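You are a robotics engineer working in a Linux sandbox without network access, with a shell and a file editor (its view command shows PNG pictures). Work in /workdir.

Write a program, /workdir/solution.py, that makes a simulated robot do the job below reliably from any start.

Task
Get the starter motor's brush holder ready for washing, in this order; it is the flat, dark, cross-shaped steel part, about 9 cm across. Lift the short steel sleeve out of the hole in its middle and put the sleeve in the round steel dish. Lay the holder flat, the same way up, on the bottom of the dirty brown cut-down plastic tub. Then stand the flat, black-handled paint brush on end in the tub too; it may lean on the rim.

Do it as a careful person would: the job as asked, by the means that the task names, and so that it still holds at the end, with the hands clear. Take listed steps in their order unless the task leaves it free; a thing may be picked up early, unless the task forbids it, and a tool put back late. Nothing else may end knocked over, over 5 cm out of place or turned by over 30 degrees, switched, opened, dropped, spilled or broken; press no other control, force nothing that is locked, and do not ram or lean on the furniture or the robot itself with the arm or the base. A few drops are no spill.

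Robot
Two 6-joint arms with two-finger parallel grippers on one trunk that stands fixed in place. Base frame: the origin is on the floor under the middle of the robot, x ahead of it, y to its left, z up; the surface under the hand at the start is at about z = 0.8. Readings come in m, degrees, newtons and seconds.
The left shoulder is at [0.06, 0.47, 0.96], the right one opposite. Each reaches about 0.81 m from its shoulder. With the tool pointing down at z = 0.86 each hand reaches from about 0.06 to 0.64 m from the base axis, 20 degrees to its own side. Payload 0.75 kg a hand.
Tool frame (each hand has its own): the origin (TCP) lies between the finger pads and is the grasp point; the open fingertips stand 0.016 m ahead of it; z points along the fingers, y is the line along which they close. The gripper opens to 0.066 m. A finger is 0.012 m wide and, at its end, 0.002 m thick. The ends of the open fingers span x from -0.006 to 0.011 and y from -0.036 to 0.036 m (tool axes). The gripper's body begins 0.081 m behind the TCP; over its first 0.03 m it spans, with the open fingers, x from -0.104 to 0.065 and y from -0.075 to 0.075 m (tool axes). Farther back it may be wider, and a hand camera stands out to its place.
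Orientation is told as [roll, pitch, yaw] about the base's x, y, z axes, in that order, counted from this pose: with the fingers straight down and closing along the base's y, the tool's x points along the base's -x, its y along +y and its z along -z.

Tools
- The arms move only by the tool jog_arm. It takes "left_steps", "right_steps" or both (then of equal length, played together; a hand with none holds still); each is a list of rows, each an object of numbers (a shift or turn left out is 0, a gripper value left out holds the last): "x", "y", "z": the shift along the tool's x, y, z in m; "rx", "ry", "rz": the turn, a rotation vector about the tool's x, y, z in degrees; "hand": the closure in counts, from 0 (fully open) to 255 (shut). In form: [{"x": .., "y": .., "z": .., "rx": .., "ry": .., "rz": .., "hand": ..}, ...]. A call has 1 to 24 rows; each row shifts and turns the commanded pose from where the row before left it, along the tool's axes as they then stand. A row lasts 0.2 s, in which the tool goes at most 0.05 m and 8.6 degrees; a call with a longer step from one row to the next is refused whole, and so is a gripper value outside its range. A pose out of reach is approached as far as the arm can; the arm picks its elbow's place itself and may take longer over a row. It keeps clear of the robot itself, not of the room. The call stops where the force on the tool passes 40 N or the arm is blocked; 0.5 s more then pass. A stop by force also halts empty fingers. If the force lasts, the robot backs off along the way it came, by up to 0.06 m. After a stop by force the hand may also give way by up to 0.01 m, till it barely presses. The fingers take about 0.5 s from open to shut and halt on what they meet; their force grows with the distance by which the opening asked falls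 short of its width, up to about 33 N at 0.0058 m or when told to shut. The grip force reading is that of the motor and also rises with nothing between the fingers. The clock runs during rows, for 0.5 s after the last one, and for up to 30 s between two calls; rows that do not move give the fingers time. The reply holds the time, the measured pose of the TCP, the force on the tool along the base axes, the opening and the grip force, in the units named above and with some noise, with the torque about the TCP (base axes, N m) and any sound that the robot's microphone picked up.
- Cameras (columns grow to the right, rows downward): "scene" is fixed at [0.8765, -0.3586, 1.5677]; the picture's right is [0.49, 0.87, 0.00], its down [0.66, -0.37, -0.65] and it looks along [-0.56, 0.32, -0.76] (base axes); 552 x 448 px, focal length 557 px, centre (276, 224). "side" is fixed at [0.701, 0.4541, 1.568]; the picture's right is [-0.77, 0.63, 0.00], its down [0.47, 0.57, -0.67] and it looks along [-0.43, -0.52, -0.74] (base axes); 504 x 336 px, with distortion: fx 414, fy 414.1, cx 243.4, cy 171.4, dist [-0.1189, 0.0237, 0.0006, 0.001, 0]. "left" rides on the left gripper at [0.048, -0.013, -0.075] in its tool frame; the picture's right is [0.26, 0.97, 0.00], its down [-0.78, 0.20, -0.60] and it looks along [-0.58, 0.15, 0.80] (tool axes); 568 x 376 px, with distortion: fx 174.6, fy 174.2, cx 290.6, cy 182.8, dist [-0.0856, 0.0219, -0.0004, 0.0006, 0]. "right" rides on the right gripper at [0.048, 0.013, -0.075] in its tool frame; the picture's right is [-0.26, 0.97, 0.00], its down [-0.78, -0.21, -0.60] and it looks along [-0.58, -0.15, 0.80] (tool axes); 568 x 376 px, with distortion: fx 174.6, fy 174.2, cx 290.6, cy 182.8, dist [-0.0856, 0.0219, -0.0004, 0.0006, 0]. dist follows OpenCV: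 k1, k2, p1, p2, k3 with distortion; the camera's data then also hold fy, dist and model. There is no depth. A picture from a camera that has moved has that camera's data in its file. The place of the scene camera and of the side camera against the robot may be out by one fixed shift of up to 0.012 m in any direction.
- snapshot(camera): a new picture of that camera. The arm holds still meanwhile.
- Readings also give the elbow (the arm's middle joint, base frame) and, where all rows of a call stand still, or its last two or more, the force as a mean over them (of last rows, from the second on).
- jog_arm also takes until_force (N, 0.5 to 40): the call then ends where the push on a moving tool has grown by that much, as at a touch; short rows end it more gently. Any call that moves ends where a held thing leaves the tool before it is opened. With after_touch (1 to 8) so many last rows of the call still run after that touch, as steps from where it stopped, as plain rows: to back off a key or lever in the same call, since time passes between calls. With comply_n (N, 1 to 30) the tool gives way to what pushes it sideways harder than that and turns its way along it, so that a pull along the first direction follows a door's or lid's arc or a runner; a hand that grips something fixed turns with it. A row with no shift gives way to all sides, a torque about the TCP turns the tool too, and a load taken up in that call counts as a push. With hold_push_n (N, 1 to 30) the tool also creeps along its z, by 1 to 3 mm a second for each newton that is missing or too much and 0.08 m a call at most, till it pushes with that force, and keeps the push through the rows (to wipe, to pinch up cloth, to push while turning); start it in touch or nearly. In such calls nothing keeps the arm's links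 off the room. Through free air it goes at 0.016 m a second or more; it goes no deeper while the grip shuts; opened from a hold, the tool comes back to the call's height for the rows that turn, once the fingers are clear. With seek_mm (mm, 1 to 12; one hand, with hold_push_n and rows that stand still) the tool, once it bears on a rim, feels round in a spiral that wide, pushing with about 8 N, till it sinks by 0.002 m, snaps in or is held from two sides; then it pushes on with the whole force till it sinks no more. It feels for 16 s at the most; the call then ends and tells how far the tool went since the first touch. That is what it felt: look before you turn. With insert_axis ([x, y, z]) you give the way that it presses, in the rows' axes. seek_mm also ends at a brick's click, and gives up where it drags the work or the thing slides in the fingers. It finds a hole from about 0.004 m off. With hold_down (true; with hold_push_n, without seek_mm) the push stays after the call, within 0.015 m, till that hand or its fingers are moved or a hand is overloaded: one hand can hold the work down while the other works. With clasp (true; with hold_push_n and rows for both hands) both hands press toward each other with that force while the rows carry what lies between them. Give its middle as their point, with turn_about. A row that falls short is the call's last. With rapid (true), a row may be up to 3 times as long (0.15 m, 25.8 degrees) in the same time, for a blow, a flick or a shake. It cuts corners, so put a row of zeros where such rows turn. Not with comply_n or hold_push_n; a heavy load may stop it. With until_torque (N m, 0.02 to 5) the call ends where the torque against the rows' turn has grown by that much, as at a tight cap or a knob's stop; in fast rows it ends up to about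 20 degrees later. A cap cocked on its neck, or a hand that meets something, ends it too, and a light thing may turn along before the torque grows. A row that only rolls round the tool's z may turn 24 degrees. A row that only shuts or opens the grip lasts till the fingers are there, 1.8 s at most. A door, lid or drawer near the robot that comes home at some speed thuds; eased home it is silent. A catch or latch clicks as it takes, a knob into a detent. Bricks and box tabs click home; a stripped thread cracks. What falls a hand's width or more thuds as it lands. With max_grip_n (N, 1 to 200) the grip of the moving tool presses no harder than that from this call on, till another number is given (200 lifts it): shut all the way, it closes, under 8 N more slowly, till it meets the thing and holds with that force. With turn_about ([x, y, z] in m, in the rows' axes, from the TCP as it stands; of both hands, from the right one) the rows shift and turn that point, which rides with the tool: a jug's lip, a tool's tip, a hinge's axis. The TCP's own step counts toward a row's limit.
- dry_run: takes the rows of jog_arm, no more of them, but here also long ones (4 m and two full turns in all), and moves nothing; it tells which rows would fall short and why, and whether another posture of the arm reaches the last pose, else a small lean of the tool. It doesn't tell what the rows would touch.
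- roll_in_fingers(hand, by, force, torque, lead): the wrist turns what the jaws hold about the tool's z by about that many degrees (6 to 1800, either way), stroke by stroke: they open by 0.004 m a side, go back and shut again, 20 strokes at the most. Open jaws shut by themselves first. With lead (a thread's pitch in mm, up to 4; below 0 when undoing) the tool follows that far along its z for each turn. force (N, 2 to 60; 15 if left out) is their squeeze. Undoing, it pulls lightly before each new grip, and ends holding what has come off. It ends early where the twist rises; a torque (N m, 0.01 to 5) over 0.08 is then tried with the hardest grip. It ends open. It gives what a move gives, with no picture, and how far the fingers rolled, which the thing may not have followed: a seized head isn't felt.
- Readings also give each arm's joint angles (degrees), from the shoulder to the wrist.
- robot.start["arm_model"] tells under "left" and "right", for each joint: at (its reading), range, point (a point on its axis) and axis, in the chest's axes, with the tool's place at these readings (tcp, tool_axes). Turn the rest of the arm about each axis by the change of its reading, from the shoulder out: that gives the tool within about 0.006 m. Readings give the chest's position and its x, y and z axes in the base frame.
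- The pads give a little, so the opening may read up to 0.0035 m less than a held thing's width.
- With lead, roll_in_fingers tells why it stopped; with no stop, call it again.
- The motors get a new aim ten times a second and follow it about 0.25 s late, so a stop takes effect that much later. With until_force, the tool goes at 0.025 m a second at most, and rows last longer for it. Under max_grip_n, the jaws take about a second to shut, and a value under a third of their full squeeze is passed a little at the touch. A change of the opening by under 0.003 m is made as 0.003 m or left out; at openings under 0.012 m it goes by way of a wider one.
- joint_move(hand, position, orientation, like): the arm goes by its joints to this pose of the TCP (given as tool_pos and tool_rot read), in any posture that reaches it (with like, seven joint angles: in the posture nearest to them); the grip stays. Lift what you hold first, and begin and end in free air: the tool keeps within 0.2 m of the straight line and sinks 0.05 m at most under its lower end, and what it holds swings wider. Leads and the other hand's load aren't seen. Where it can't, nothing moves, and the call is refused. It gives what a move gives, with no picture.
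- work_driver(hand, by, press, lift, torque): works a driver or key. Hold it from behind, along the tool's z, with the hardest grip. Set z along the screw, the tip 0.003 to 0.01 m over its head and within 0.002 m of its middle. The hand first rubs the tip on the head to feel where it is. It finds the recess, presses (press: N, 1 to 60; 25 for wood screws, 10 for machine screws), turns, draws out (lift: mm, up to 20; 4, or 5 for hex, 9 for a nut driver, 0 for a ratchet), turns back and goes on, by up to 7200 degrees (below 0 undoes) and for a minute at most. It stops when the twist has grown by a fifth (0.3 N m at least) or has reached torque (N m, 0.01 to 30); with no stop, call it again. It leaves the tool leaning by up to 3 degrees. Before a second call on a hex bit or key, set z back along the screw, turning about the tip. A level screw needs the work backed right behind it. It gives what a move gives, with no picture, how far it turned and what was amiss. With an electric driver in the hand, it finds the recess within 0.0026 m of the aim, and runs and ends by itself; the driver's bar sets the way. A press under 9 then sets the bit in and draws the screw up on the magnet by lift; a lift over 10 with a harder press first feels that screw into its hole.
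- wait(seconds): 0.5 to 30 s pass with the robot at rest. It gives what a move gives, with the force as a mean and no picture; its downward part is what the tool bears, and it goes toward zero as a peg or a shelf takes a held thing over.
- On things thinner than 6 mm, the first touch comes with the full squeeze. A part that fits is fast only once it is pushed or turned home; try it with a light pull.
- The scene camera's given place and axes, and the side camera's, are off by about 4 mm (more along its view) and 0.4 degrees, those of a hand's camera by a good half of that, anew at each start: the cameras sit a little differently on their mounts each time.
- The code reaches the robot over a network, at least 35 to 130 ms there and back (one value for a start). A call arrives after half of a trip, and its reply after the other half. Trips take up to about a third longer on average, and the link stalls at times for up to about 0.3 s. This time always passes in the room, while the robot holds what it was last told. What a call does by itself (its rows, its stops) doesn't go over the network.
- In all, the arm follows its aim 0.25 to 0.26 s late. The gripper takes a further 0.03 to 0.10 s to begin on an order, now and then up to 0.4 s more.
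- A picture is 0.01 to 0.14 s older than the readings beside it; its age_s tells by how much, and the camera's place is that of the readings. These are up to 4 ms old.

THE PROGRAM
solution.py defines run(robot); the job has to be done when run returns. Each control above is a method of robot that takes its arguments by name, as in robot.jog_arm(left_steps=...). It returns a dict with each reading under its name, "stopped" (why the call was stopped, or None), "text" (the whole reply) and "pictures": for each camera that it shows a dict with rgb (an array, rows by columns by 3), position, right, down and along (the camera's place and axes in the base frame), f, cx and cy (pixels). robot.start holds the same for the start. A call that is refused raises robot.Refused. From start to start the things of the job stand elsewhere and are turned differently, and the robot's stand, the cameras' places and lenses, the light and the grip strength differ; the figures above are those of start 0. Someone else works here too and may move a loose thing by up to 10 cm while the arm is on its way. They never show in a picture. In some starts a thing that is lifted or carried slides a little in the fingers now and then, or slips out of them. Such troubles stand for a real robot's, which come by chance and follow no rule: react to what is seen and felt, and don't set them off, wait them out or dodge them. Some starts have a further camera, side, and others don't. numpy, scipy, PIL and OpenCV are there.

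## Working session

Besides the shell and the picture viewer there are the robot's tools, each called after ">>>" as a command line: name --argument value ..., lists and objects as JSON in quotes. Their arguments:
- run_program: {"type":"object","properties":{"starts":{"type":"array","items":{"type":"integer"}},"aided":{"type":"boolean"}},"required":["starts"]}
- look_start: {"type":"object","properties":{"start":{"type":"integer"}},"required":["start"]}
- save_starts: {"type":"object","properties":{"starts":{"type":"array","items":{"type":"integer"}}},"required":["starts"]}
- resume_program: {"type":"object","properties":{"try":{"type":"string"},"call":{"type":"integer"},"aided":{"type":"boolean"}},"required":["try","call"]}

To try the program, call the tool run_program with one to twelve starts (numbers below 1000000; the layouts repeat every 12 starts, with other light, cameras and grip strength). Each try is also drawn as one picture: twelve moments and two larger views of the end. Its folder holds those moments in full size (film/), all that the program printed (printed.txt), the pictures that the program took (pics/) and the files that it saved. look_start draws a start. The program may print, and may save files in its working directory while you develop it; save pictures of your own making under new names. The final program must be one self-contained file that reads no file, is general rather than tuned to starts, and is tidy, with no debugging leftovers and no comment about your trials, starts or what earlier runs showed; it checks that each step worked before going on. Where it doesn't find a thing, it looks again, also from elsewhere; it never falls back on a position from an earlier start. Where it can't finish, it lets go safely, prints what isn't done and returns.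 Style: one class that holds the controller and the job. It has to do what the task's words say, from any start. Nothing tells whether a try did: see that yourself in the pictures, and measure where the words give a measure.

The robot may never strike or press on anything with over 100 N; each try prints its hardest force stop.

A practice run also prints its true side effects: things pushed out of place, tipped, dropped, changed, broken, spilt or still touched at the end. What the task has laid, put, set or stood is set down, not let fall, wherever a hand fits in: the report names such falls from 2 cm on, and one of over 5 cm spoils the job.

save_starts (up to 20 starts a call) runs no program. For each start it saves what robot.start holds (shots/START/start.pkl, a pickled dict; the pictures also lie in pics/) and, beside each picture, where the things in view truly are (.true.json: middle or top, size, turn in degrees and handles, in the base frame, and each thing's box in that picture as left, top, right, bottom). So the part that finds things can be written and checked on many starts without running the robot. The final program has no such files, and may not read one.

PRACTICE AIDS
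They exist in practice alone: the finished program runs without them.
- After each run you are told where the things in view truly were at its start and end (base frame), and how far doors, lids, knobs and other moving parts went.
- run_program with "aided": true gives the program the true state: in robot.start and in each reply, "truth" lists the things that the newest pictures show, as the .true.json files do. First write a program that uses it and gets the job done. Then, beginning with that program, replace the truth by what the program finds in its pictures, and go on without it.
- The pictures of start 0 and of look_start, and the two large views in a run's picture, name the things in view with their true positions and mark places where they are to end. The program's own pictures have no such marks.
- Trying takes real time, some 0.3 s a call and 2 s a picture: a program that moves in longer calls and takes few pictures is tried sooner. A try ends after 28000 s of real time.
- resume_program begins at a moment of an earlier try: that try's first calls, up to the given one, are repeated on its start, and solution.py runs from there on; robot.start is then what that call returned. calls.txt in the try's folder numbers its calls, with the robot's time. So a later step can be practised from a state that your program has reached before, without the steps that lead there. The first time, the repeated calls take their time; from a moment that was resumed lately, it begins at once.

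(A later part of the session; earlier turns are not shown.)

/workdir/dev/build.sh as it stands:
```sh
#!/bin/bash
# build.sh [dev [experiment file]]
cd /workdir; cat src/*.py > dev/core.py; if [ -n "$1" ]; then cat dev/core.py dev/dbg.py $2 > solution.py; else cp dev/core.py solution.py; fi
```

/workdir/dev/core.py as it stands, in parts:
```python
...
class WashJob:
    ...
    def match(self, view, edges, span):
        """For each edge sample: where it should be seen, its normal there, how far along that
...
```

>>> run_program --starts '[140,141,142,143,144,145,146,147,148,149,150,151]'

```text
start 140: the program ran to its end; ended at 386 s after 178 calls; force stops 0; side effects: none; picture: runs/031_start140/film.png
truly, at the start (base frame, m): keeper sleeve middle [0.46, 0.0, 0.809], turned -90.0 degrees; dish top [0.525, 0.21, 0.814], turned -122.0 degrees; brush holder middle [0.46, 0.0, 0.806], turned -90.0 degrees; paint brush middle [0.469, -0.268, 0.806], turned -174.0 degrees; cut-down tub middle [0.584, -0.056, 0.837], turned -9.0 degrees; steel parts dish middle [0.525, 0.21, 0.821], turned -122.0 degrees
truly, at the end (base frame, m): keeper sleeve middle [0.526, 0.208, 0.823], turned -56.0 degrees; dish top [0.525, 0.21, 0.814], turned -122.0 degrees; brush holder middle [0.573, -0.039, 0.81], turned -122.0 degrees; paint brush middle [0.515, -0.057, 0.901], turned 23.0 degrees; cut-down tub middle [0.563, -0.047, 0.837], turned -1.0 degrees; steel parts dish middle [0.525, 0.21, 0.821], turned -122.0 degrees
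truly, parts that move: centre plate turns from 0 (shut) to 360 (open) degrees: 0 at the start, 0 to 0 on the way, 0 at the end; shift fork turns from 0 (shut) to 22 (open) degrees: -0 at the start, -0 to -0 on the way, -0 at the end; drive pinion slides from 0 (shut) to 15 (open) mm: -0 at the start, -0 to -0 on the way, -0 at the end; spring coil slides from 0 (shut) to 5 (open) mm: 0 at the start, 0 to 0 on the way, 0 at the end
Setback: the brush was not seen in its place.
Setback: the fingers missed the brush.
Setback: the fingers missed the brush.
Setback: the brush has to be taken in another grasp.

start 141: the program ran to its end; ended at 157 s after 78 calls; force stops 0; side effects: none; picture: runs/031_start141/film.png
truly, at the start (base frame, m): keeper sleeve middle [0.41, -0.05, 0.809], turned -90.0 degrees; dish top [0.517, 0.22, 0.814], turned -38.0 degrees; brush holder middle [0.41, -0.05, 0.806], turned -90.0 degrees; wash tub top [0.55, -0.03, 0.804], turned -90.0 degrees; paint brush middle [0.432, -0.306, 0.806], turned -43.0 degrees; cut-down tub middle [0.55, -0.03, 0.837], turned -90.0 degrees; steel parts dish middle [0.517, 0.22, 0.821], turned -38.0 degrees; scrap of emery cloth middle [0.662, -0.215, 0.806], its own corners [[0.646, -0.172, 0.805], [0.642, -0.257, 0.807], [0.679, -0.258, 0.806], [0.682, -0.174, 0.807]], 94% lying open; carbon brush middle [0.678, -0.308, 0.811], turned -80.0 degrees; carbon brush middle [0.69, -0.272, 0.811], turned 10.0 degrees; starter armature middle [0.741, -0.11, 0.834], turned -131.0 degrees; solenoid plunger middle [0.722, -0.205, 0.813], turned -80.0 degrees
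truly, at the end (base frame, m): keeper sleeve middle [0.514, 0.217, 0.823], turned -61.0 degrees; dish top [0.517, 0.22, 0.814], turned -38.0 degrees; brush holder middle [0.554, -0.008, 0.81], turned -60.0 degrees; wash tub top [0.547, -0.019, 0.804], turned -93.0 degrees; paint brush middle [0.532, -0.067, 0.9], turned 74.0 degrees; cut-down tub middle [0.547, -0.019, 0.837], turned -93.0 degrees; steel parts dish middle [0.517, 0.22, 0.821], turned -38.0 degrees
truly, parts that move: centre plate turns from 0 (shut) to 360 (open) degrees: 0 at the start, 0 to 0 on the way, 0 at the end; shift fork turns from 0 (shut) to 22 (open) degrees: -0 at the start, -0 to -0 on the way, -0 at the end; drive pinion slides from 0 (shut) to 15 (open) mm: -0 at the start, -0 to -0 on the way, -0 at the end; tester switch turns from -18 (shut) to 18 (open) degrees: -17.9 at the start, -17.9 to -17.9 on the way, -17.9 at the end; spring coil slides from 0 (shut) to 5 (open) mm: 0 at the start, 0 to 0 on the way, 0 at the end

start 142: the program ran to its end; ended at 200 s after 100 calls; force stops 0; side effects: none; picture: runs/031_start142/film.png
truly, at the start (base frame, m): keeper sleeve middle [0.41, -0.05, 0.809], turned -90.0 degrees; dish top [0.448, 0.187, 0.814], turned 129.0 degrees; brush holder middle [0.41, -0.05, 0.806], turned -90.0 degrees; wash tub top [0.518, -0.106, 0.804], turned 1.0 degrees; paint brush middle [0.419, -0.274, 0.806], turned 32.0 degrees; cut-down tub middle [0.518, -0.106, 0.837], turned 1.0 degrees; steel parts dish middle [0.448, 0.187, 0.821], turned 129.0 degrees; scrap of emery cloth middle [0.662, -0.215, 0.806], its own corners [[0.646, -0.172, 0.805], [0.642, -0.257, 0.807], [0.679, -0.258, 0.806], [0.682, -0.174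, 0.807]], 94% lying open; carbon brush middle [0.678, -0.308, 0.811], turned -80.0 degrees; carbon brush middle [0.69, -0.272, 0.811], turned 10.0 degrees; starter armature middle [0.741, -0.11, 0.834], turned -131.0 degrees; solenoid plunger middle [0.722, -0.205, 0.813], turned -80.0 degrees
truly, at the end (base frame, m): keeper sleeve middle [0.448, 0.184, 0.823], turned -59.0 degrees; dish top [0.448, 0.187, 0.814], turned 129.0 degrees; brush holder middle [0.534, -0.087, 0.81], turned -75.0 degrees; wash tub top [0.526, -0.098, 0.804], turned 3.0 degrees; paint brush middle [0.507, -0.145, 0.898], turned 95.0 degrees; cut-down tub middle [0.526, -0.098, 0.837], turned 3.0 degrees; steel parts dish middle [0.448, 0.187, 0.821], turned 129.0 degrees
truly, parts that move: centre plate turns from 0 (shut) to 360 (open) degrees: 0 at the start, 0 to 0 on the way, 0 at the end; shift fork turns from 0 (shut) to 22 (open) degrees: -0 at the start, -0 to -0 on the way, -0 at the end; drive pinion slides from 0 (shut) to 15 (open) mm: -0 at the start, -0 to -0 on the way, -0 at the end; tester switch turns from -18 (shut) to 18 (open) degrees: -17.9 at the start, -17.9 to -17.9 on the way, -17.9 at the end; spring coil slides from 0 (shut) to 5 (open) mm: 0 at the start, 0 to 0 on the way, 0 at the end
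Setback: the brush has to be taken in another grasp.

start 143: the program ran to its end; ended at 155 s after 76 calls; force stops 0; side effects: none; picture: runs/031_start143/film.png
truly, at the start (base frame, m): keeper sleeve middle [0.41, 0.0, 0.809], turned -90.0 degrees; dish top [0.345, 0.269, 0.814], turned 178.0 degrees; brush holder middle [0.41, 0.0, 0.806], turned -90.0 degrees; paint brush middle [0.386, -0.168, 0.806], turned -56.0 degrees; cut-down tub middle [0.55, 0.02, 0.837], turned -90.0 degrees; steel parts dish middle [0.345, 0.269, 0.821], turned 178.0 degrees
truly, at the end (base frame, m): keeper sleeve middle [0.343, 0.266, 0.823], turned -82.0 degrees; dish top [0.345, 0.269, 0.814], turned 178.0 degrees; brush holder middle [0.558, 0.008, 0.81], turned -133.0 degrees; wash tub top [0.549, 0.017, 0.804], turned -92.0 degrees; paint brush middle [0.501, 0.006, 0.901], turned 11.0 degrees; cut-down tub middle [0.549, 0.017, 0.837], turned -92.0 degrees; steel parts dish middle [0.345, 0.269, 0.821], turned 178.0 degrees
truly, parts that move: centre plate turns from 0 (shut) to 360 (open) degrees: 0 at the start, 0 to 0 on the way, 0 at the end; shift fork turns from 0 (shut) to 22 (open) degrees: -0 at the start, -0 to -0 on the way, -0 at the end; drive pinion slides from 0 (shut) to 15 (open) mm: -0 at the start, -0 to -0 on the way, -0 at the end; spring coil slides from 0 (shut) to 5 (open) mm: 0 at the start, 0 to 0 on the way, 0 at the end

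start 144: the program ran to its end; ended at 331 s after 198 calls; force stops 0; side effects: brush holder tipped; brush holder was dropped, not set down; brush holder was let fall 6 cm into its place; picture: runs/031_start144/film.png
truly, at the start (base frame, m): keeper sleeve middle [0.41, -0.05, 0.809], turned -90.0 degrees; dish top [0.421, 0.183, 0.814], turned -64.0 degrees; brush holder middle [0.41, -0.05, 0.806], turned -90.0 degrees; wash tub top [0.55, -0.03, 0.804], turned -90.0 degrees; paint brush middle [0.438, -0.294, 0.806], turned -6.0 degrees; cut-down tub middle [0.55, -0.03, 0.837], turned -90.0 degrees; steel parts dish middle [0.421, 0.183, 0.821], turned -64.0 degrees
truly, at the end (base frame, m): keeper sleeve middle [0.421, 0.18, 0.823], turned -79.0 degrees; dish top [0.421, 0.183, 0.814], turned -64.0 degrees; brush holder middle [0.427, -0.062, 0.806], turned -82.0 degrees; wash tub top [0.553, -0.029, 0.804], turned -90.0 degrees; paint brush middle [0.438, -0.294, 0.806], turned -6.0 degrees; cut-down tub middle [0.553, -0.029, 0.837], turned -90.0 degrees; steel parts dish middle [0.421, 0.183, 0.821], turned -64.0 degrees
truly, parts that move: centre plate turns from 0 (shut) to 360 (open) degrees: 0 at the start, 0 to 0 on the way, 0 at the end; shift fork turns from 0 (shut) to 22 (open) degrees: -0 at the start, -0 to -0 on the way, -0 at the end; drive pinion slides from 0 (shut) to 15 (open) mm: -0 at the start, -0 to -0 on the way, -0 at the end; tester switch turns from -18 (shut) to 18 (open) degrees: -17.9 at the start, -17.9 to -17.9 on the way, -17.9 at the end
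Setback: the right arm was stopped: stopped in row 8 (right hand): the held thing left the tool; the commanded pose is now the measured one.
Setback: the holder slipped out of the fingers.
Setback: the holder was not found.
Setback: the holder was not found.
Setback: the holder was not found.
Setback: the holder was not found.
Setback: the holder was not found.
Setback: the holder was not found.
Not done: the holder is not in its place in the tub.
Not done: the brush is not in its place in the tub.

start 145: the program ran to its end; ended at 172 s after 83 calls; force stops 0; side effects: none; picture: runs/031_start145/film.png
truly, at the start (base frame, m): keeper sleeve middle [0.41, -0.1, 0.809], turned -90.0 degrees; dish top [0.46, 0.146, 0.814], turned -27.0 degrees; brush holder middle [0.41, -0.1, 0.806], turned -90.0 degrees; wash tub top [0.532, -0.088, 0.804], turned -91.0 degrees; paint brush middle [0.525, -0.328, 0.806], turned 136.0 degrees; cut-down tub middle [0.532, -0.088, 0.837], turned -91.0 degrees; steel parts dish middle [0.46, 0.146, 0.821], turned -27.0 degrees
truly, at the end (base frame, m): keeper sleeve middle [0.459, 0.144, 0.823], turned -80.0 degrees; dish top [0.46, 0.146, 0.814], turned -27.0 degrees; brush holder middle [0.538, -0.076, 0.81], turned -63.0 degrees; wash tub top [0.531, -0.088, 0.804], turned -87.0 degrees; paint brush middle [0.522, -0.138, 0.9], turned 81.0 degrees; cut-down tub middle [0.531, -0.088, 0.837], turned -87.0 degrees; steel parts dish middle [0.46, 0.146, 0.821], turned -27.0 degrees; tester switch middle [0.668, 0.432, 0.824], turned to -17.9 degrees (shut -18.0, open 18.0)
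truly, parts that move: centre plate turns from 0 (shut) to 360 (open) degrees: 0 at the start, 0 to 0 on the way, 0 at the end; shift fork turns from 0 (shut) to 22 (open) degrees: -0 at the start, -0 to -0 on the way, -0 at the end; drive pinion slides from 0 (shut) to 15 (open) mm: -0 at the start, -0 to -0 on the way, -0 at the end; tester switch turns from -18 (shut) to 18 (open) degrees: -17.9 at the start, -17.9 to -17.9 on the way, -17.9 at the end; spring coil slides from 0 (shut) to 5 (open) mm: 0 at the start, 0 to 0 on the way, 0 at the end

start 146: the program ran to its end; ended at 159 s after 85 calls; force stops 0; side effects: none; picture: runs/031_start146/film.png
truly, at the start (base frame, m): keeper sleeve middle [0.36, -0.1, 0.809], turned -90.0 degrees; dish top [0.332, 0.104, 0.814], turned -26.0 degrees; brush holder middle [0.36, -0.1, 0.806], turned -90.0 degrees; wash tub top [0.5, -0.08, 0.804], turned -90.0 degrees; paint brush middle [0.349, -0.359, 0.806], turned 153.0 degrees; cut-down tub middle [0.5, -0.08, 0.837], turned -90.0 degrees; steel parts dish middle [0.332, 0.104, 0.821], turned -26.0 degrees; scrap of emery cloth middle [0.612, -0.265, 0.806], its own corners [[0.596, -0.222, 0.805], [0.592, -0.307, 0.807], [0.629, -0.308, 0.806], [0.632, -0.224, 0.807]], 94% lying open; taped carton middle [0.655, -0.037, 0.818], turned -89.0 degrees
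truly, at the end (base frame, m): keeper sleeve middle [0.334, 0.105, 0.823], turned -30.0 degrees; dish top [0.332, 0.104, 0.814], turned -26.0 degrees; brush holder middle [0.516, -0.077, 0.81], turned -64.0 degrees; wash tub top [0.503, -0.08, 0.804], turned -88.0 degrees; paint brush middle [0.453, -0.073, 0.901], turned -11.0 degrees; cut-down tub middle [0.503, -0.08, 0.837], turned -88.0 degrees; steel parts dish middle [0.332, 0.104, 0.821], turned -26.0 degrees; tester switch middle [0.618, 0.432, 0.824], turned to -17.9 degrees (shut -18.0, open 18.0); carbon brush middle [0.628, -0.358, 0.811], turned -80.0 degrees; scrap of emery cloth middle [0.612, -0.265, 0.806], its own corners [[0.596, -0.222, 0.805], [0.592, -0.307, 0.807], [0.629, -0.308, 0.806], [0.632, -0.224, 0.807]], 94% lying open; carbon brush middle [0.64, -0.322, 0.811], turned 10.0 degrees
truly, parts that move: tester switch turns from -18 (shut) to 18 (open) degrees: -17.9 at the start, -17.9 to -17.9 on the way, -17.9 at the end; centre plate turns from 0 (shut) to 360 (open) degrees: 0 at the start, 0 to 0 on the way, 0 at the end; shift fork turns from 0 (shut) to 22 (open) degrees: -0 at the start, -0 to -0 on the way, -0 at the end; drive pinion slides from 0 (shut) to 15 (open) mm: -0 at the start, -0 to -0 on the way, -0 at the end; spring coil slides from 0 (shut) to 5 (open) mm: 0 at the start, 0 to 0 on the way, 0 at the end; spray trigger turns from 0 (shut) to 16 (open) degrees: -0 at the start, -0 to -0 on the way, -0 at the end
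Setback: the holder has been moved.

start 147: the program ran to its end; ended at 154 s after 77 calls; force stops 0; side effects: none; picture: runs/031_start147/film.png
truly, at the start (base frame, m): keeper sleeve middle [0.36, -0.05, 0.809], turned -90.0 degrees; dish top [0.436, 0.213, 0.814], turned 16.0 degrees; brush holder middle [0.36, -0.05, 0.806], turned -90.0 degrees; wash tub top [0.5, -0.03, 0.804], turned -90.0 degrees; paint brush middle [0.313, -0.278, 0.806], turned -156.0 degrees; cut-down tub middle [0.5, -0.03, 0.837], turned -90.0 degrees; steel parts dish middle [0.436, 0.213, 0.821], turned 16.0 degrees; scrap of emery cloth middle [0.612, -0.215, 0.806], its own corners [[0.596, -0.172, 0.805], [0.592, -0.257, 0.807], [0.629, -0.258, 0.806], [0.632, -0.174, 0.807]], 94% lying open; carbon brush middle [0.64, -0.272, 0.811], turned 10.0 degrees; carbon brush middle [0.628, -0.308, 0.811], turned -80.0 degrees; starter armature middle [0.691, -0.11, 0.834], turned -131.0 degrees; solenoid plunger middle [0.672, -0.205, 0.813], turned -80.0 degrees
truly, at the end (base frame, m): keeper sleeve middle [0.437, 0.208, 0.823], turned -59.0 degrees; dish top [0.436, 0.213, 0.814], turned 16.0 degrees; brush holder middle [0.515, -0.028, 0.81], turned -57.0 degrees; wash tub top [0.503, -0.032, 0.804], turned -89.0 degrees; paint brush middle [0.457, -0.033, 0.902], turned 0.0 degrees; cut-down tub middle [0.503, -0.032, 0.837], turned -89.0 degrees; steel parts dish middle [0.436, 0.213, 0.821], turned 16.0 degrees; tester switch middle [0.618, 0.482, 0.824], turned to -17.9 degrees (shut -18.0, open 18.0); carbon brush middle [0.628, -0.308, 0.811], turned -80.0 degrees; scrap of emery cloth middle [0.612, -0.215, 0.806], its own corners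 [[0.596, -0.172, 0.805], [0.592, -0.257, 0.807], [0.629, -0.258, 0.806], [0.632, -0.174, 0.807]], 94% lying open; carbon brush middle [0.64, -0.272, 0.811], turned 10.0 degrees
truly, parts that move: centre plate turns from 0 (shut) to 360 (open) degrees: 0 at the start, 0 to 0 on the way, 0 at the end; shift fork turns from 0 (shut) to 22 (open) degrees: -0 at the start, -0 to -0 on the way, -0 at the end; drive pinion slides from 0 (shut) to 15 (open) mm: -0 at the start, -0 to -0 on the way, -0 at the end; tester switch turns from -18 (shut) to 18 (open) degrees: -17.9 at the start, -17.9 to -17.9 on the way, -17.9 at the end; spring coil slides from 0 (shut) to 5 (open) mm: 0 at the start, 0 to 0 on the way, 0 at the end; spray trigger turns from 0 (shut) to 16 (open) degrees: -0 at the start, -0 to -0 on the way, -0 at the end

start 148: the program ran to its end; ended at 162 s after 76 calls; force stops 0; side effects: none; picture: runs/031_start148/film.png
truly, at the start (base frame, m): keeper sleeve middle [0.41, 0.0, 0.809], turned -90.0 degrees; dish top [0.383, 0.245, 0.814], turned 50.0 degrees; brush holder middle [0.41, 0.0, 0.806], turned -90.0 degrees; wash tub top [0.55, 0.02, 0.804], turned -90.0 degrees; paint brush middle [0.496, -0.145, 0.806], turned -24.0 degrees; cut-down tub middle [0.55, 0.02, 0.837], turned -90.0 degrees; steel parts dish middle [0.383, 0.245, 0.821], turned 50.0 degrees; scrap of emery cloth middle [0.662, -0.165, 0.806], its own corners [[0.646, -0.122, 0.805], [0.642, -0.207, 0.807], [0.679, -0.208, 0.806], [0.682, -0.124, 0.807]], 94% lying open
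truly, at the end (base frame, m): keeper sleeve middle [0.387, 0.244, 0.823], turned -58.0 degrees; dish top [0.383, 0.245, 0.814], turned 50.0 degrees; brush holder middle [0.567, 0.017, 0.81], turned -117.0 degrees; wash tub top [0.553, 0.018, 0.804], turned -89.0 degrees; paint brush middle [0.506, -0.002, 0.9], turned 21.0 degrees; cut-down tub middle [0.553, 0.018, 0.837], turned -89.0 degrees; steel parts dish middle [0.383, 0.245, 0.821], turned 50.0 degrees
truly, parts that move: centre plate turns from 0 (shut) to 360 (open) degrees: 0 at the start, 0 to 0 on the way, 0 at the end; shift fork turns from 0 (shut) to 22 (open) degrees: -0 at the start, -0 to -0 on the way, -0 at the end; drive pinion slides from 0 (shut) to 15 (open) mm: -0 at the start, -0 to -0 on the way, -0 at the end; tester switch turns from -18 (shut) to 18 (open) degrees: -17.9 at the start, -17.9 to -17.9 on the way, -17.9 at the end; spring coil slides from 0 (shut) to 5 (open) mm: 0 at the start, 0 to 0 on the way, 0 at the end

start 149: the program ran to its end; ended at 164 s after 81 calls; force stops 0; side effects: none; picture: runs/031_start149/film.png
truly, at the start (base frame, m): keeper sleeve middle [0.36, -0.1, 0.809], turned -90.0 degrees; dish top [0.352, 0.123, 0.814], turned -78.0 degrees; brush holder middle [0.36, -0.1, 0.806], turned -90.0 degrees; wash tub top [0.5, -0.08, 0.804], turned -90.0 degrees; paint brush middle [0.441, -0.352, 0.806], turned 62.0 degrees; cut-down tub middle [0.5, -0.08, 0.837], turned -90.0 degrees; steel parts dish middle [0.352, 0.123, 0.821], turned -78.0 degrees; scrap of emery cloth middle [0.612, -0.265, 0.806], its own corners [[0.596, -0.222, 0.805], [0.592, -0.307, 0.807], [0.629, -0.308, 0.806], [0.632, -0.224, 0.807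]], 94% lying open; carbon brush middle [0.628, -0.358, 0.811], turned -80.0 degrees
truly, at the end (base frame, m): keeper sleeve middle [0.351, 0.122, 0.823], turned -79.0 degrees; dish top [0.352, 0.123, 0.814], turned -78.0 degrees; brush holder middle [0.516, -0.077, 0.81], turned -67.0 degrees; wash tub top [0.503, -0.08, 0.804], turned -90.0 degrees; paint brush middle [0.455, -0.07, 0.902], turned 6.0 degrees; cut-down tub middle [0.503, -0.08, 0.837], turned -90.0 degrees; steel parts dish middle [0.352, 0.123, 0.821], turned -78.0 degrees; carbon brush middle [0.628, -0.358, 0.811], turned -80.0 degrees; scrap of emery cloth middle [0.612, -0.265, 0.806], its own corners [[0.596, -0.222, 0.805], [0.592, -0.307, 0.807], [0.629, -0.308, 0.806], [0.632, -0.224, 0.807]], 94% lying open; carbon brush middle [0.64, -0.322, 0.811], turned 10.0 degrees
truly, parts that move: centre plate turns from 0 (shut) to 360 (open) degrees: 0 at the start, 0 to 0 on the way, 0 at the end; shift fork turns from 0 (shut) to 22 (open) degrees: -0 at the start, -0 to -0 on the way, -0 at the end; drive pinion slides from 0 (shut) to 15 (open) mm: -0 at the start, -0 to -0 on the way, -0 at the end; spring coil slides from 0 (shut) to 5 (open) mm: 0 at the start, 0 to 0 on the way, 0 at the end; spray trigger turns from 0 (shut) to 16 (open) degrees: -0 at the start, -0 to -0 on the way, -0 at the end

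start 150: the program ran to its end; ended at 260 s after 128 calls; force stops 0; side effects: none; picture: runs/031_start150/film.png
truly, at the start (base frame, m): keeper sleeve middle [0.36, -0.05, 0.809], turned -90.0 degrees; dish top [0.34, 0.155, 0.814], turned 54.0 degrees; brush holder middle [0.36, -0.05, 0.806], turned -90.0 degrees; wash tub top [0.5, -0.03, 0.804], turned -90.0 degrees; paint brush middle [0.361, -0.272, 0.806], turned 32.0 degrees; cut-down tub middle [0.5, -0.03, 0.837], turned -90.0 degrees; steel parts dish middle [0.34, 0.155, 0.821], turned 54.0 degrees; scrap of emery cloth middle [0.612, -0.215, 0.806], its own corners [[0.596, -0.172, 0.805], [0.592, -0.257, 0.807], [0.629, -0.258, 0.806], [0.632, -0.174, 0.807]], 94% lying open; carbon brush middle [0.628, -0.308, 0.811], turned -80.0 degrees; carbon brush middle [0.64, -0.272, 0.811], turned 10.0 degrees; solenoid plunger middle [0.672, -0.205, 0.813], turned -80.0 degrees; starter armature middle [0.691, -0.11, 0.834], turned -131.0 degrees; shift fork middle [0.717, -0.088, 0.868], turned to -0.0 degrees (shut 0.0, open 22.0); centre plate middle [0.707, -0.091, 0.839], turned to 0.0 degrees (shut 0.0, open 360.0); rubber ring middle [0.722, -0.183, 0.806], turned -90.0 degrees; taped carton middle [0.655, 0.013, 0.818], turned -89.0 degrees
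truly, at the end (base frame, m): keeper sleeve middle [0.341, 0.154, 0.823], turned -81.0 degrees; dish top [0.34, 0.155, 0.814], turned 54.0 degrees; brush holder middle [0.507, -0.011, 0.81], turned -56.0 degrees; wash tub top [0.5, -0.022, 0.804], turned -87.0 degrees; paint brush middle [0.49, -0.071, 0.9], turned 78.0 degrees; cut-down tub middle [0.5, -0.022, 0.837], turned -87.0 degrees; steel parts dish middle [0.34, 0.155, 0.821], turned 54.0 degrees; tester switch middle [0.618, 0.482, 0.824], turned to -17.9 degrees (shut -18.0, open 18.0); spring coil middle [0.62, -0.343, 0.809], slid to 0.0 (shut 0.0, open 0.005); spring coil middle [0.622, -0.338, 0.809], slid to 0.0 (shut 0.0, open 0.005); brush spring middle [0.624, -0.333, 0.809], turned -110.0 degrees; carbon brush middle [0.628, -0.308, 0.811], turned -80.0 degrees; scrap of emery cloth middle [0.612, -0.215, 0.806], its own corners [[0.596, -0.172, 0.805], [0.592, -0.257, 0.807], [0.629, -0.258, 0.806], [0.632, -0.174, 0.807]], 94% lying open; carbon brush middle [0.64, -0.272, 0.811], turned 10.0 degrees
truly, parts that move: shift fork turns from 0 (shut) to 22 (open) degrees: -0 at the start, -0 to -0 on the way, -0 at the end; centre plate turns from 0 (shut) to 360 (open) degrees: 0 at the start, 0 to 0 on the way, 0 at the end; drive pinion slides from 0 (shut) to 15 (open) mm: -0 at the start, -0 to -0 on the way, -0 at the end; tester switch turns from -18 (shut) to 18 (open) degrees: -17.9 at the start, -17.9 to -17.9 on the way, -17.9 at the end; spring coil slides from 0 (shut) to 5 (open) mm: 0 at the start, 0 to 0 on the way, 0 at the end
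Setback: the right arm was stopped: stopped in row 9 (right hand): the held thing left the tool; the commanded pose is now the measured one.
Setback: the holder slipped out of the fingers.
Setback: the holder has been moved.
Setback: the brush has to be taken in another grasp.

start 151: the program ran to its end; ended at 165 s after 88 calls; force stops 0; side effects: none; picture: runs/031_start151/film.png
truly, at the start (base frame, m): keeper sleeve middle [0.36, -0.1, 0.809], turned -90.0 degrees; dish top [0.393, 0.114, 0.814], turned 24.0 degrees; brush holder middle [0.36, -0.1, 0.806], turned -90.0 degrees; wash tub top [0.5, -0.08, 0.804], turned -90.0 degrees; paint brush middle [0.372, -0.276, 0.806], turned -81.0 degrees; cut-down tub middle [0.5, -0.08, 0.837], turned -90.0 degrees; steel parts dish middle [0.393, 0.114, 0.821], turned 24.0 degrees
truly, at the end (base frame, m): keeper sleeve middle [0.395, 0.118, 0.823], turned -28.0 degrees; dish top [0.393, 0.114, 0.814], turned 24.0 degrees; brush holder middle [0.512, -0.059, 0.81], turned -67.0 degrees; wash tub top [0.503, -0.069, 0.804], turned -87.0 degrees; paint brush middle [0.486, -0.117, 0.9], turned 68.0 degrees; cut-down tub middle [0.503, -0.069, 0.837], turned -87.0 degrees; steel parts dish middle [0.393, 0.114, 0.821], turned 24.0 degrees; carbon brush middle [0.628, -0.358, 0.811], turned -80.0 degrees; scrap of emery cloth middle [0.612, -0.265, 0.806], its own corners [[0.596, -0.222, 0.805], [0.592, -0.307, 0.807], [0.629, -0.308, 0.806], [0.632, -0.224, 0.807]], 94% lying open; carbon brush middle [0.64, -0.322, 0.811], turned 10.0 degrees
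truly, parts that move: centre plate turns from 0 (shut) to 360 (open) degrees: 0 at the start, 0 to 0 on the way, 0 at the end; shift fork turns from 0 (shut) to 22 (open) degrees: -0 at the start, -0 to -0 on the way, -0 at the end; drive pinion slides from 0 (shut) to 15 (open) mm: -0 at the start, -0 to -0 on the way, -0 at the end; tester switch turns from -18 (shut) to 18 (open) degrees: -17.9 at the start, -17.9 to -17.9 on the way, -17.9 at the end; spring coil slides from 0 (shut) to 5 (open) mm: 0 at the start, 0 to 0 on the way, 0 at the end; spray trigger turns from 0 (shut) to 16 (open) degrees: -0 at the start, -0 to -0 on the way, -0 at the end
Setback: the holder is not where it was.
```

View /workdir/runs/031_start144/film.png

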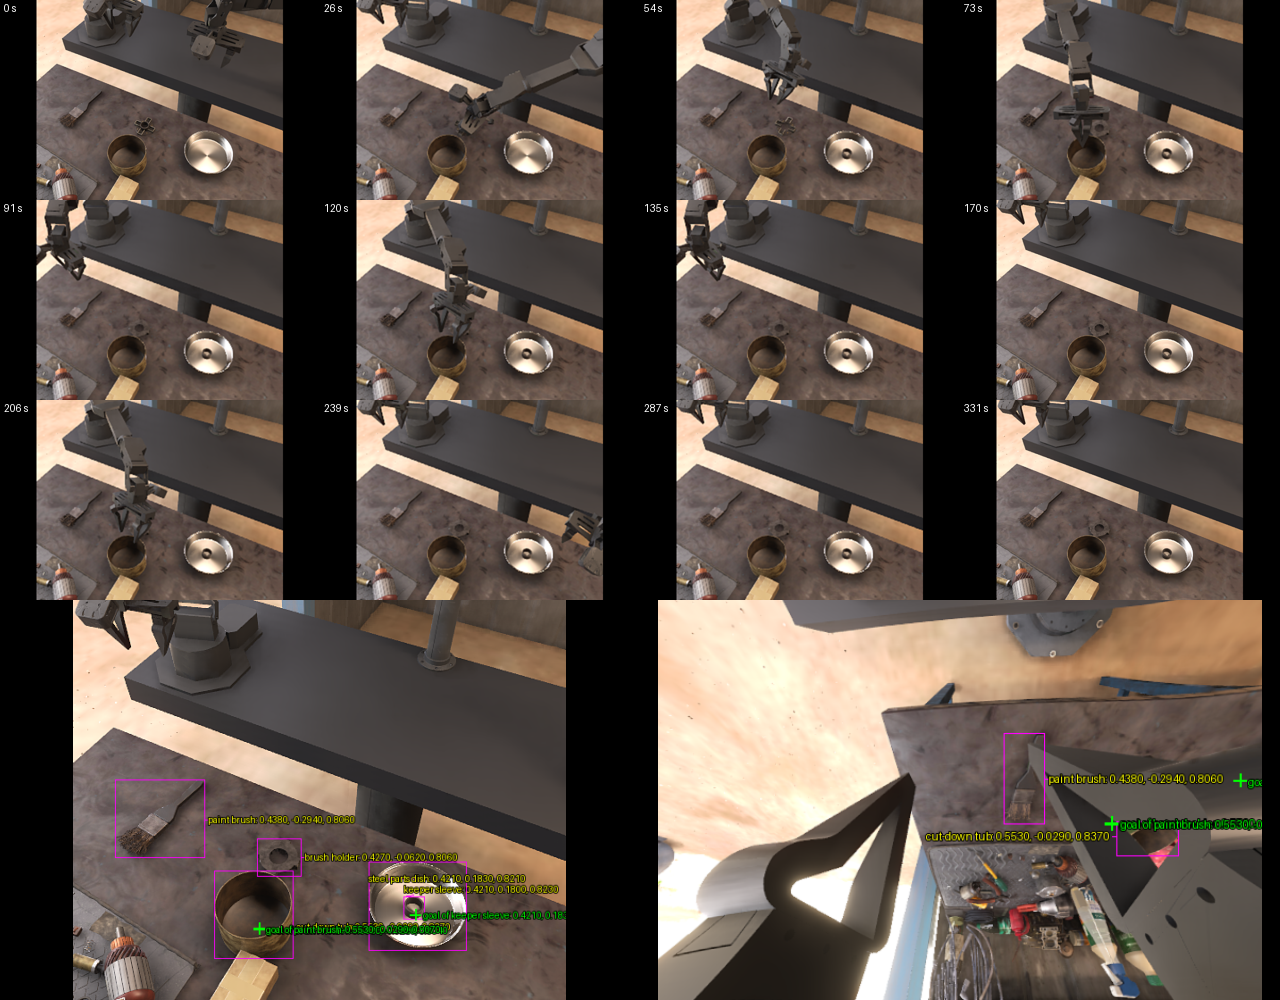

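```bash
cd /workdir && cp solution.py /tmp/sol_v031.py; sed -n 18,45p runs/031_start144/calls.txt | cut -c1-200; ls runs/031_start144/film; grep -h -B8 "SETBACK.*left the tool" runs/*/log.txt | grep -E "TRUE holder|SETBACK" | cut -c1-120 | tail -90
```

```text
18 40.3 s jog_arm
19 42.9 s jog_arm
20 45.2 s jog_arm
21 45.3 s snapshot
22 49.0 s jog_arm
23 54.4 s jog_arm
24 55.5 s jog_arm
25 55.5 s snapshot
26 57.4 s jog_arm
27 57.4 s snapshot
28 59.9 s jog_arm
29 59.9 s snapshot
30 62.7 s jog_arm
31 63.9 s jog_arm
32 66.4 s jog_arm
33 68.8 s jog_arm
34 70.7 s jog_arm
35 73.2 s jog_arm
36 75.1 s jog_arm
37 75.1 s snapshot
38 77.0 s jog_arm
39 77.1 s snapshot
40 82.7 s jog_arm
41 84.0 s jog_arm
42 84.1 s snapshot
43 84.1 s snapshot
44 84.2 s snapshot
45 84.2 s snapshot
00_0s.png
01_26s.png
02_54s.png
03_73s.png
04_91s.png
05_120s.png
06_135s.png
07_170s.png
08_206s.png
09_239s.png
10_287s.png
11_331s.png
SETBACK the right arm was stopped: stopped in row 8 (right hand): the arm was blocked (forearm on something outside); th
SETBACK the right arm was stopped: stopped in row 20 (right hand): the held thing left the tool; the commanded pose is n
SETBACK the right arm was stopped: stopped in row 6 (right hand): the arm was blocked; the commanded pose is now the mea
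SETBACK the right arm was stopped: stopped in row 21 (right hand): the held thing left the tool; the commanded pose is n
         TRUE holder [0.546, -0.051, 0.81] yaw -60.0 tilt 0 z [0.804, 0.817]
SETBACK the right arm was stopped: stopped in row 7 (right hand): the held thing left the tool; the commanded pose is no
         TRUE holder [0.38, -0.007, 0.807] yaw -87.0 tilt 0 z [0.8, 0.813]
         TRUE holder [0.375, -0.014, 0.826] yaw -86.0 tilt 1 z [0.819, 0.834]
         TRUE holder [0.383, 0.021, 0.806] yaw -99.0 tilt 0 z [0.8, 0.813]
SETBACK the right arm was stopped: stopped in row 9 (right hand): the held thing left the tool; the commanded pose is no
         TRUE holder [0.363, -0.093, 0.806] yaw -89.0 tilt 0 z [0.8, 0.813]
         TRUE holder [0.361, -0.095, 0.806] yaw -89.0 tilt 0 z [0.8, 0.813]
SETBACK the right arm was stopped: stopped in row 9 (right hand): the held thing left the tool; the commanded pose is no
         TRUE holder [0.301, -0.083, 0.829] yaw -98.0 tilt 1 z [0.822, 0.836]
         TRUE holder [0.301, -0.085, 0.844] yaw -97.0 tilt 1 z [0.837, 0.851]
         TRUE holder [0.415, -0.077, 0.806] yaw -65.0 tilt 0 z [0.8, 0.813]
SETBACK the right arm was stopped: stopped in row 7 (right hand): the held thing left the tool; the commanded pose is no
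         TRUE holder [0.459, 0.007, 0.806] yaw -90.0 tilt 0 z [0.8, 0.813]
         TRUE holder [0.46, 0.003, 0.806] yaw -91.0 tilt 0 z [0.8, 0.813]
SETBACK the right arm was stopped: stopped in row 9 (right hand): the held thing left the tool; the commanded pose is no
         TRUE holder [0.409, -0.002, 0.806] yaw -89.0 tilt 0 z [0.8, 0.813]
         TRUE holder [0.407, -0.006, 0.806] yaw -94.0 tilt 0 z [0.8, 0.813]
SETBACK the left arm was stopped: stopped in row 9 (left hand): the held thing left the tool; the commanded pose is now 
         TRUE holder [0.295, -0.089, 0.806] yaw -94.0 tilt 0 z [0.8, 0.813]
         TRUE holder [0.294, -0.09, 0.83] yaw -94.0 tilt 0 z [0.823, 0.836]
         TRUE holder [0.302, -0.092, 0.806] yaw -91.0 tilt 0 z [0.8, 0.813]
SETBACK the right arm was stopped: stopped in row 4 (right hand): the held thing left the tool; the commanded pose is no
         TRUE holder [0.41, -0.003, 0.806] yaw -89.0 tilt 0 z [0.8, 0.813]
         TRUE holder [0.409, 0.0, 0.829] yaw -91.0 tilt 1 z [0.822, 0.836]
         TRUE holder [0.41, -0.003, 0.806] yaw -91.0 tilt 0 z [0.8, 0.813]
SETBACK the left arm was stopped: stopped in row 6 (left hand): the held thing left the tool; the commanded pose is now 
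         TRUE holder [0.359, -0.095, 0.807] yaw -90.0 tilt 0 z [0.8, 0.813]
         TRUE holder [0.357, -0.097, 0.829] yaw -91.0 tilt 1 z [0.822, 0.837]
         TRUE holder [0.388, -0.105, 0.806] yaw -94.0 tilt 0 z [0.8, 0.813]
SETBACK the right arm was stopped: stopped in row 7 (right hand): the held thing left the tool; the commanded pose is no
SETBACK the right arm was stopped: stopped in row 2 (right hand): the held thing left the tool; the commanded pose is no
         TRUE holder [0.361, -0.048, 0.806] yaw -90.0 tilt 0 z [0.8, 0.813]
         TRUE holder [0.36, -0.05, 0.806] yaw -91.0 tilt 0 z [0.8, 0.813]
         TRUE holder [0.36, -0.053, 0.83] yaw -91.0 tilt 1 z [0.823, 0.837]
         TRUE holder [0.375, -0.053, 0.806] yaw -85.0 tilt 0 z [0.8, 0.813]
SETBACK the right arm was stopped: stopped in row 6 (right hand): the held thing left the tool; the commanded pose is no
```

```bash
cd /workdir && python - <<'E'
import glob,re,collections,os
D=collections.defaultdict(list)
for d in sorted(glob.glob('runs/*_start*')):
    m=re.match(r'runs/(\d+)_start(\d+)',d)
    if int(m[1])<8: continue
    try: t=open(d+'/printed.txt').read()
    except FileNotFoundError: t=''
    n=len(re.findall('holder slipped',t));s=len(re.findall('sleeve slipped',t));b=len(re.findall('brush slipped',t))
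    D[int(m[2])].append(f"{m[1]}:{n}"+(f"s{s}" if s else '')+(f"b{b}" if b else ''))
print(sum(len(v) for v in D.values()),'tries')
for k in sorted(D):
    if any(not x.endswith(':0') for x in D[k]): print(k,D[k])
print('multi no slip',{k:len(v) for k,v in D.items() if len(v)>1 and all(x.endswith(':0') for x in v)})
E
cat runs/031_start140/calls.txt | wc -l; ls runs/031_start140/pics | tr '\n' ' ' | sed 's/[0-9]*_[a-z]*.json//g'
```

```text
140 tries
1 ['010:0b1']
6 ['009:0', '010:0b1']
48 ['015:0b1']
51 ['015:1b1']
53 ['015:2b1']
55 ['015:1']
62 ['016:1']
66 ['016:1', '017:1']
68 ['016:1', '017:0']
71 ['016:1', '017:1']
72 ['018:0s1']
73 ['018:0s1']
74 ['018:0s1']
75 ['018:0s1']
76 ['018:0s1']
77 ['018:0s1']
89 ['019:1']
108 ['021:2']
126 ['029:1']
144 ['031:1']
150 ['031:1']
multi no slip {8: 2, 4: 2, 14: 2, 16: 2, 20: 2, 63: 2, 65: 2, 69: 2, 78: 2, 79: 2, 82: 2, 83: 2, 84: 2, 87: 2, 88: 2, 101: 5, 116: 2, 117: 2, 119: 2, 130: 2, 131: 2}
178
 000_left.png  000_right.png  000_scene.png  000_side.png  004_left.png  007_left.png  009_left.png  018_left.png  021_left.png  027_left.png  031_right.png  034_right.png  036_right.png  046_right.png  048_right.png  060_right.png  063_right.png  065_right.png  068_right.png  077_right.png  081_right.png  092_right.png  094_right.png  100_right.png  103_right.png  106_right.png  110_left.png  115_right.png  117_right.png  119_right.png  129_right.png  131_right.png  135_left.png  140_right.png  142_right.png  144_right.png  154_right.png  157_right.png  160_left.png  165_right.png  167_right.png  169_right.png  184_right.png  186_right.png  189_right.png  196_right.png  200_right.png  208_right.png  210_right.png  215_right.png 
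```

View /workdir/runs/031_start140/film.png

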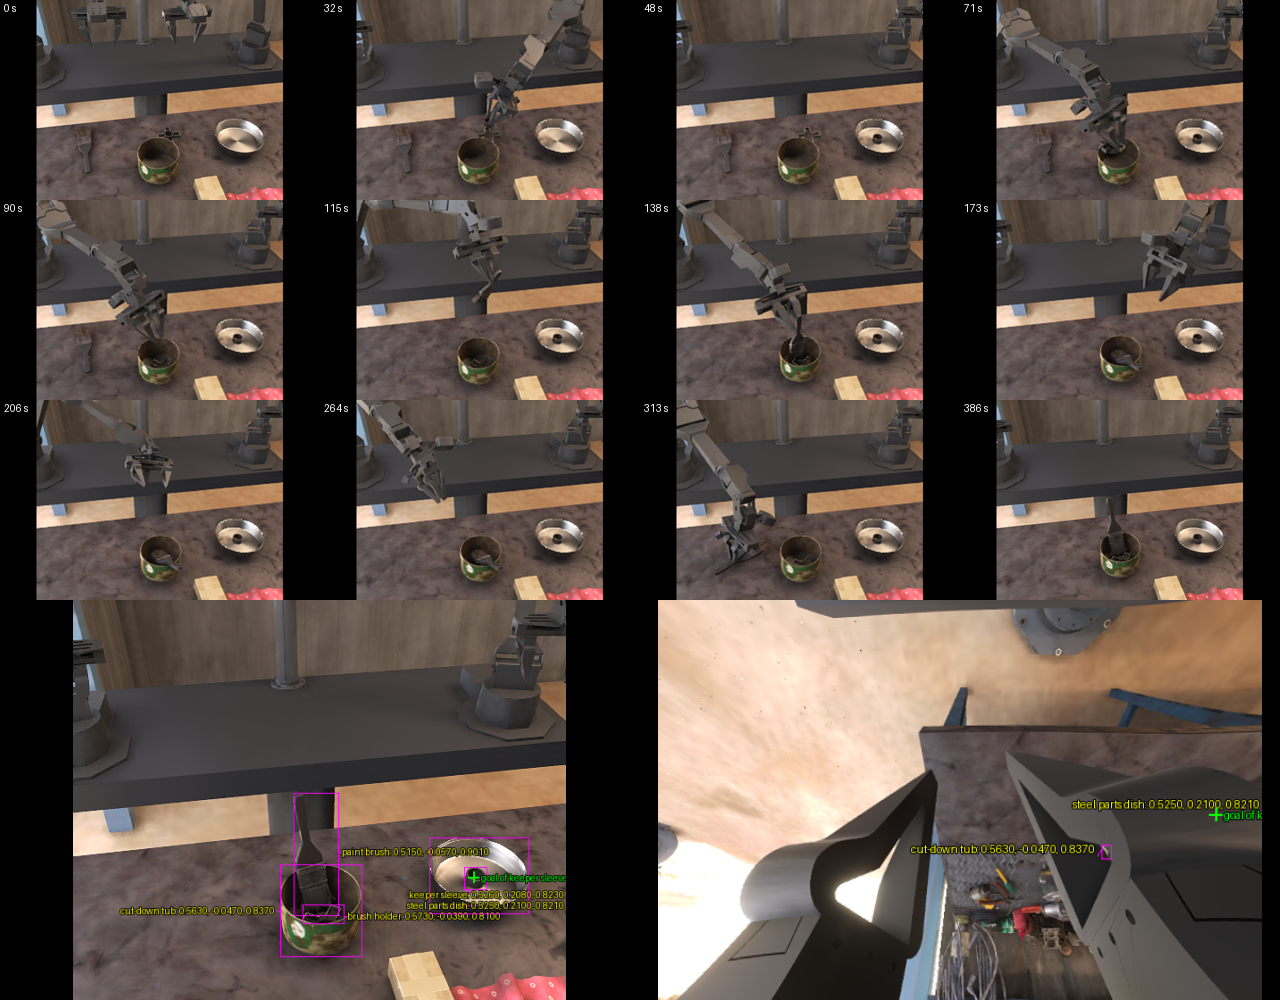

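```bash
cd /workdir && dev/build.sh dev
```

```text
(no output)
```

>>> run_program --starts '[140,144]' --aided true

```text
start 140: the program ran to its end; ended at 196 s after 103 calls; force stops 0; side effects: none; picture: runs/032_start140/film.png
truly, at the start (base frame, m): keeper sleeve middle [0.46, 0.0, 0.809], turned -90.0 degrees; dish top [0.525, 0.21, 0.814], turned -122.0 degrees; brush holder middle [0.46, 0.0, 0.806], turned -90.0 degrees; paint brush middle [0.469, -0.268, 0.806], turned -174.0 degrees; cut-down tub middle [0.584, -0.056, 0.837], turned -9.0 degrees; steel parts dish middle [0.525, 0.21, 0.821], turned -122.0 degrees
truly, at the end (base frame, m): keeper sleeve middle [0.524, 0.207, 0.823], turned -56.0 degrees; dish top [0.525, 0.21, 0.814], turned -122.0 degrees; brush holder middle [0.586, -0.041, 0.81], turned -66.0 degrees; paint brush middle [0.556, -0.098, 0.9], turned 88.0 degrees; cut-down tub middle [0.578, -0.052, 0.837], turned -13.0 degrees; steel parts dish middle [0.525, 0.21, 0.821], turned -122.0 degrees
truly, parts that move: centre plate turns from 0 (shut) to 360 (open) degrees: 0 at the start, 0 to 0 on the way, 0 at the end; shift fork turns from 0 (shut) to 22 (open) degrees: -0 at the start, -0 to -0 on the way, -0 at the end; drive pinion slides from 0 (shut) to 15 (open) mm: -0 at the start, -0 to -0 on the way, -0 at the end; spring coil slides from 0 (shut) to 5 (open) mm: 0 at the start, 0 to 0 on the way, 0 at the end
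Setback: the holder has been moved.
Setback: the right arm was stopped: stopped in row 5 (right hand): the held thing left the tool; the commanded pose is now the measured one.
Setback: the holder slipped out of the fingers.

start 144: the program ran to its end; ended at 152 s after 79 calls; force stops 0; side effects: none; picture: runs/032_start144/film.png
truly, at the start (base frame, m): keeper sleeve middle [0.41, -0.05, 0.809], turned -90.0 degrees; dish top [0.421, 0.183, 0.814], turned -64.0 degrees; brush holder middle [0.41, -0.05, 0.806], turned -90.0 degrees; wash tub top [0.55, -0.03, 0.804], turned -90.0 degrees; paint brush middle [0.438, -0.294, 0.806], turned -6.0 degrees; cut-down tub middle [0.55, -0.03, 0.837], turned -90.0 degrees; steel parts dish middle [0.421, 0.183, 0.821], turned -64.0 degrees
truly, at the end (base frame, m): keeper sleeve middle [0.422, 0.181, 0.823], turned -78.0 degrees; dish top [0.421, 0.183, 0.814], turned -64.0 degrees; brush holder middle [0.561, -0.016, 0.81], turned -68.0 degrees; wash tub top [0.552, -0.027, 0.804], turned -92.0 degrees; paint brush middle [0.534, -0.074, 0.9], turned 69.0 degrees; cut-down tub middle [0.552, -0.027, 0.837], turned -92.0 degrees; steel parts dish middle [0.421, 0.183, 0.821], turned -64.0 degrees
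truly, parts that move: centre plate turns from 0 (shut) to 360 (open) degrees: 0 at the start, 0 to 0 on the way, 0 at the end; shift fork turns from 0 (shut) to 22 (open) degrees: -0 at the start, -0 to -0 on the way, -0 at the end; drive pinion slides from 0 (shut) to 15 (open) mm: -0 at the start, -0 to -0 on the way, -0 at the end; tester switch turns from -18 (shut) to 18 (open) degrees: -17.9 at the start, -17.9 to -17.9 on the way, -17.9 at the end; spring coil slides from 0 (shut) to 5 (open) mm: 0 at the start, 0 to 0 on the way, 0 at the end; spray trigger turns from 0 (shut) to 16 (open) degrees: -0 at the start, -0 to -0 on the way, -0 at the end
```

```bash
cd /workdir && sed -n 52,82p runs/031_start140/calls.txt | tr '\n' ';'; echo; cat dev/e10.py; cat dev/mont.py; ls runs/031_start140; cat runs/031_start140/pics/092_right.json
```

```text
52 101.5 s snapshot;53 103.8 s jog_arm;54 105.0 s jog_arm;55 107.2 s jog_arm;56 109.9 s jog_arm;57 111.3 s jog_arm;58 115.4 s jog_arm;59 115.5 s snapshot;60 119.0 s jog_arm;61 121.8 s jog_arm;62 121.9 s snapshot;63 127.5 s jog_arm;64 128.9 s jog_arm;65 131.8 s jog_arm;66 133.4 s jog_arm;67 134.8 s jog_arm;68 137.6 s jog_arm;69 139.0 s jog_arm;70 142.8 s jog_arm;71 142.9 s snapshot;72 144.4 s jog_arm;73 144.5 s snapshot;74 145.8 s jog_arm;75 148.4 s jog_arm;76 151.1 s jog_arm;77 153.5 s jog_arm;78 153.6 s snapshot;79 157.8 s jog_arm;80 157.9 s snapshot;81 163.3 s jog_arm;82 163.4 s snapshot;
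class Res(Dev):
    def go(s,now):
        start=s.robot.start['pictures']
        for arm in s.arms.values(): s.calibrate(arm,start[arm.name])
        views=[s.make_view(c,start[c]) for c in s.cameras]
        for n in("dish","tub","holder","brush"): s.survey(views,n)
        s.reading=now
        for arm in s.arms.values(): arm.aim=s.joints(arm)
        s.arms['left'].parked=True
        s.inside['holder']=shift(.007,.01,.004)@turn('z',-75);s.places['holder']=s.places['tub']@s.inside['holder']
        s.places['brush']=s.places['tub']@turn('z',-100)@standing(.022,0,14);s.lost.add('brush')
        st=Step("brush","tub",s.brush_grasps,s.brush_ways,s.place_brush,(0.1,35,0.26),s.find_standing,s.stands_up)
        for _ in range(3):
            try: s.attempt(st);break
            except Setback as e: print(e)
        s.withdraw()
def run(robot):
    spy=Spy(robot);now=robot.start;spy.start=_pickle.load(open('/workdir/shots/101/start.pkl','rb'))
    Res(spy).go(now)
import sys,cv2,numpy as np
def mont(files,cols,out,scale=1.0,labels=None):
    ims=[cv2.imread(f) if isinstance(f,str) else f for f in files]
    ims=[i for i in ims if i is not None]
    ims=[cv2.resize(i,None,fx=scale,fy=scale,interpolation=cv2.INTER_CUBIC if scale>1 else cv2.INTER_AREA) for i in ims]
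    h=max(i.shape[0] for i in ims);w=max(i.shape[1] for i in ims)
    rows=(len(ims)+cols-1)//cols
    M=np.zeros((rows*h,cols*w,3),np.uint8)
    for k,i in enumerate(ims):
        r,c=divmod(k,cols);M[r*h:r*h+i.shape[0],c*w:c*w+i.shape[1]]=i
        cv2.putText(M,str(labels[k]) if labels else str(k),(c*w+3,r*h+14),0,0.5,(0,255,255),1)
    cv2.imwrite(out,M)
if __name__=='__main__':
    mont(sys.argv[4:],int(sys.argv[2]),sys.argv[1],float(sys.argv[3]))
calls.txt
film
film.png
pics
printed.txt
solution.py
{"position": [0.4439, -0.0989, 0.9091], "right": [-0.2957, 0.9123, 0.2833], "down": [-0.3968, -0.3871, 0.8323], "along": [0.8689, 0.1337, 0.4765], "f": 174.6, "cx": 290.6, "cy": 182.8, "fy": 174.2, "dist": [-0.0856, 0.0219, -0.0004, 0.0006, 0], "model": "radial", "age_s": 0.037}
```

```bash
cd /workdir && python dev/mont.py /tmp/m140.png 2 1.3 runs/031_start140/pics/{077,081,092,094,100,103}_right.png && cat > solution.py <<'E'
def run(robot):
    r=robot.snapshot(camera='scene')
    for t in r.get('truth',[]):
        if t['name'] in ('paint brush','cut-down tub','brush holder'): print(t['name'],t['centre'],t['yaw'],t['tilt'],t.get('foot_top_z'))
    print({k:v for k,v in r.items() if k.startswith('right_') and 'joint' not in k})
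E
```

```text
(no output)
```

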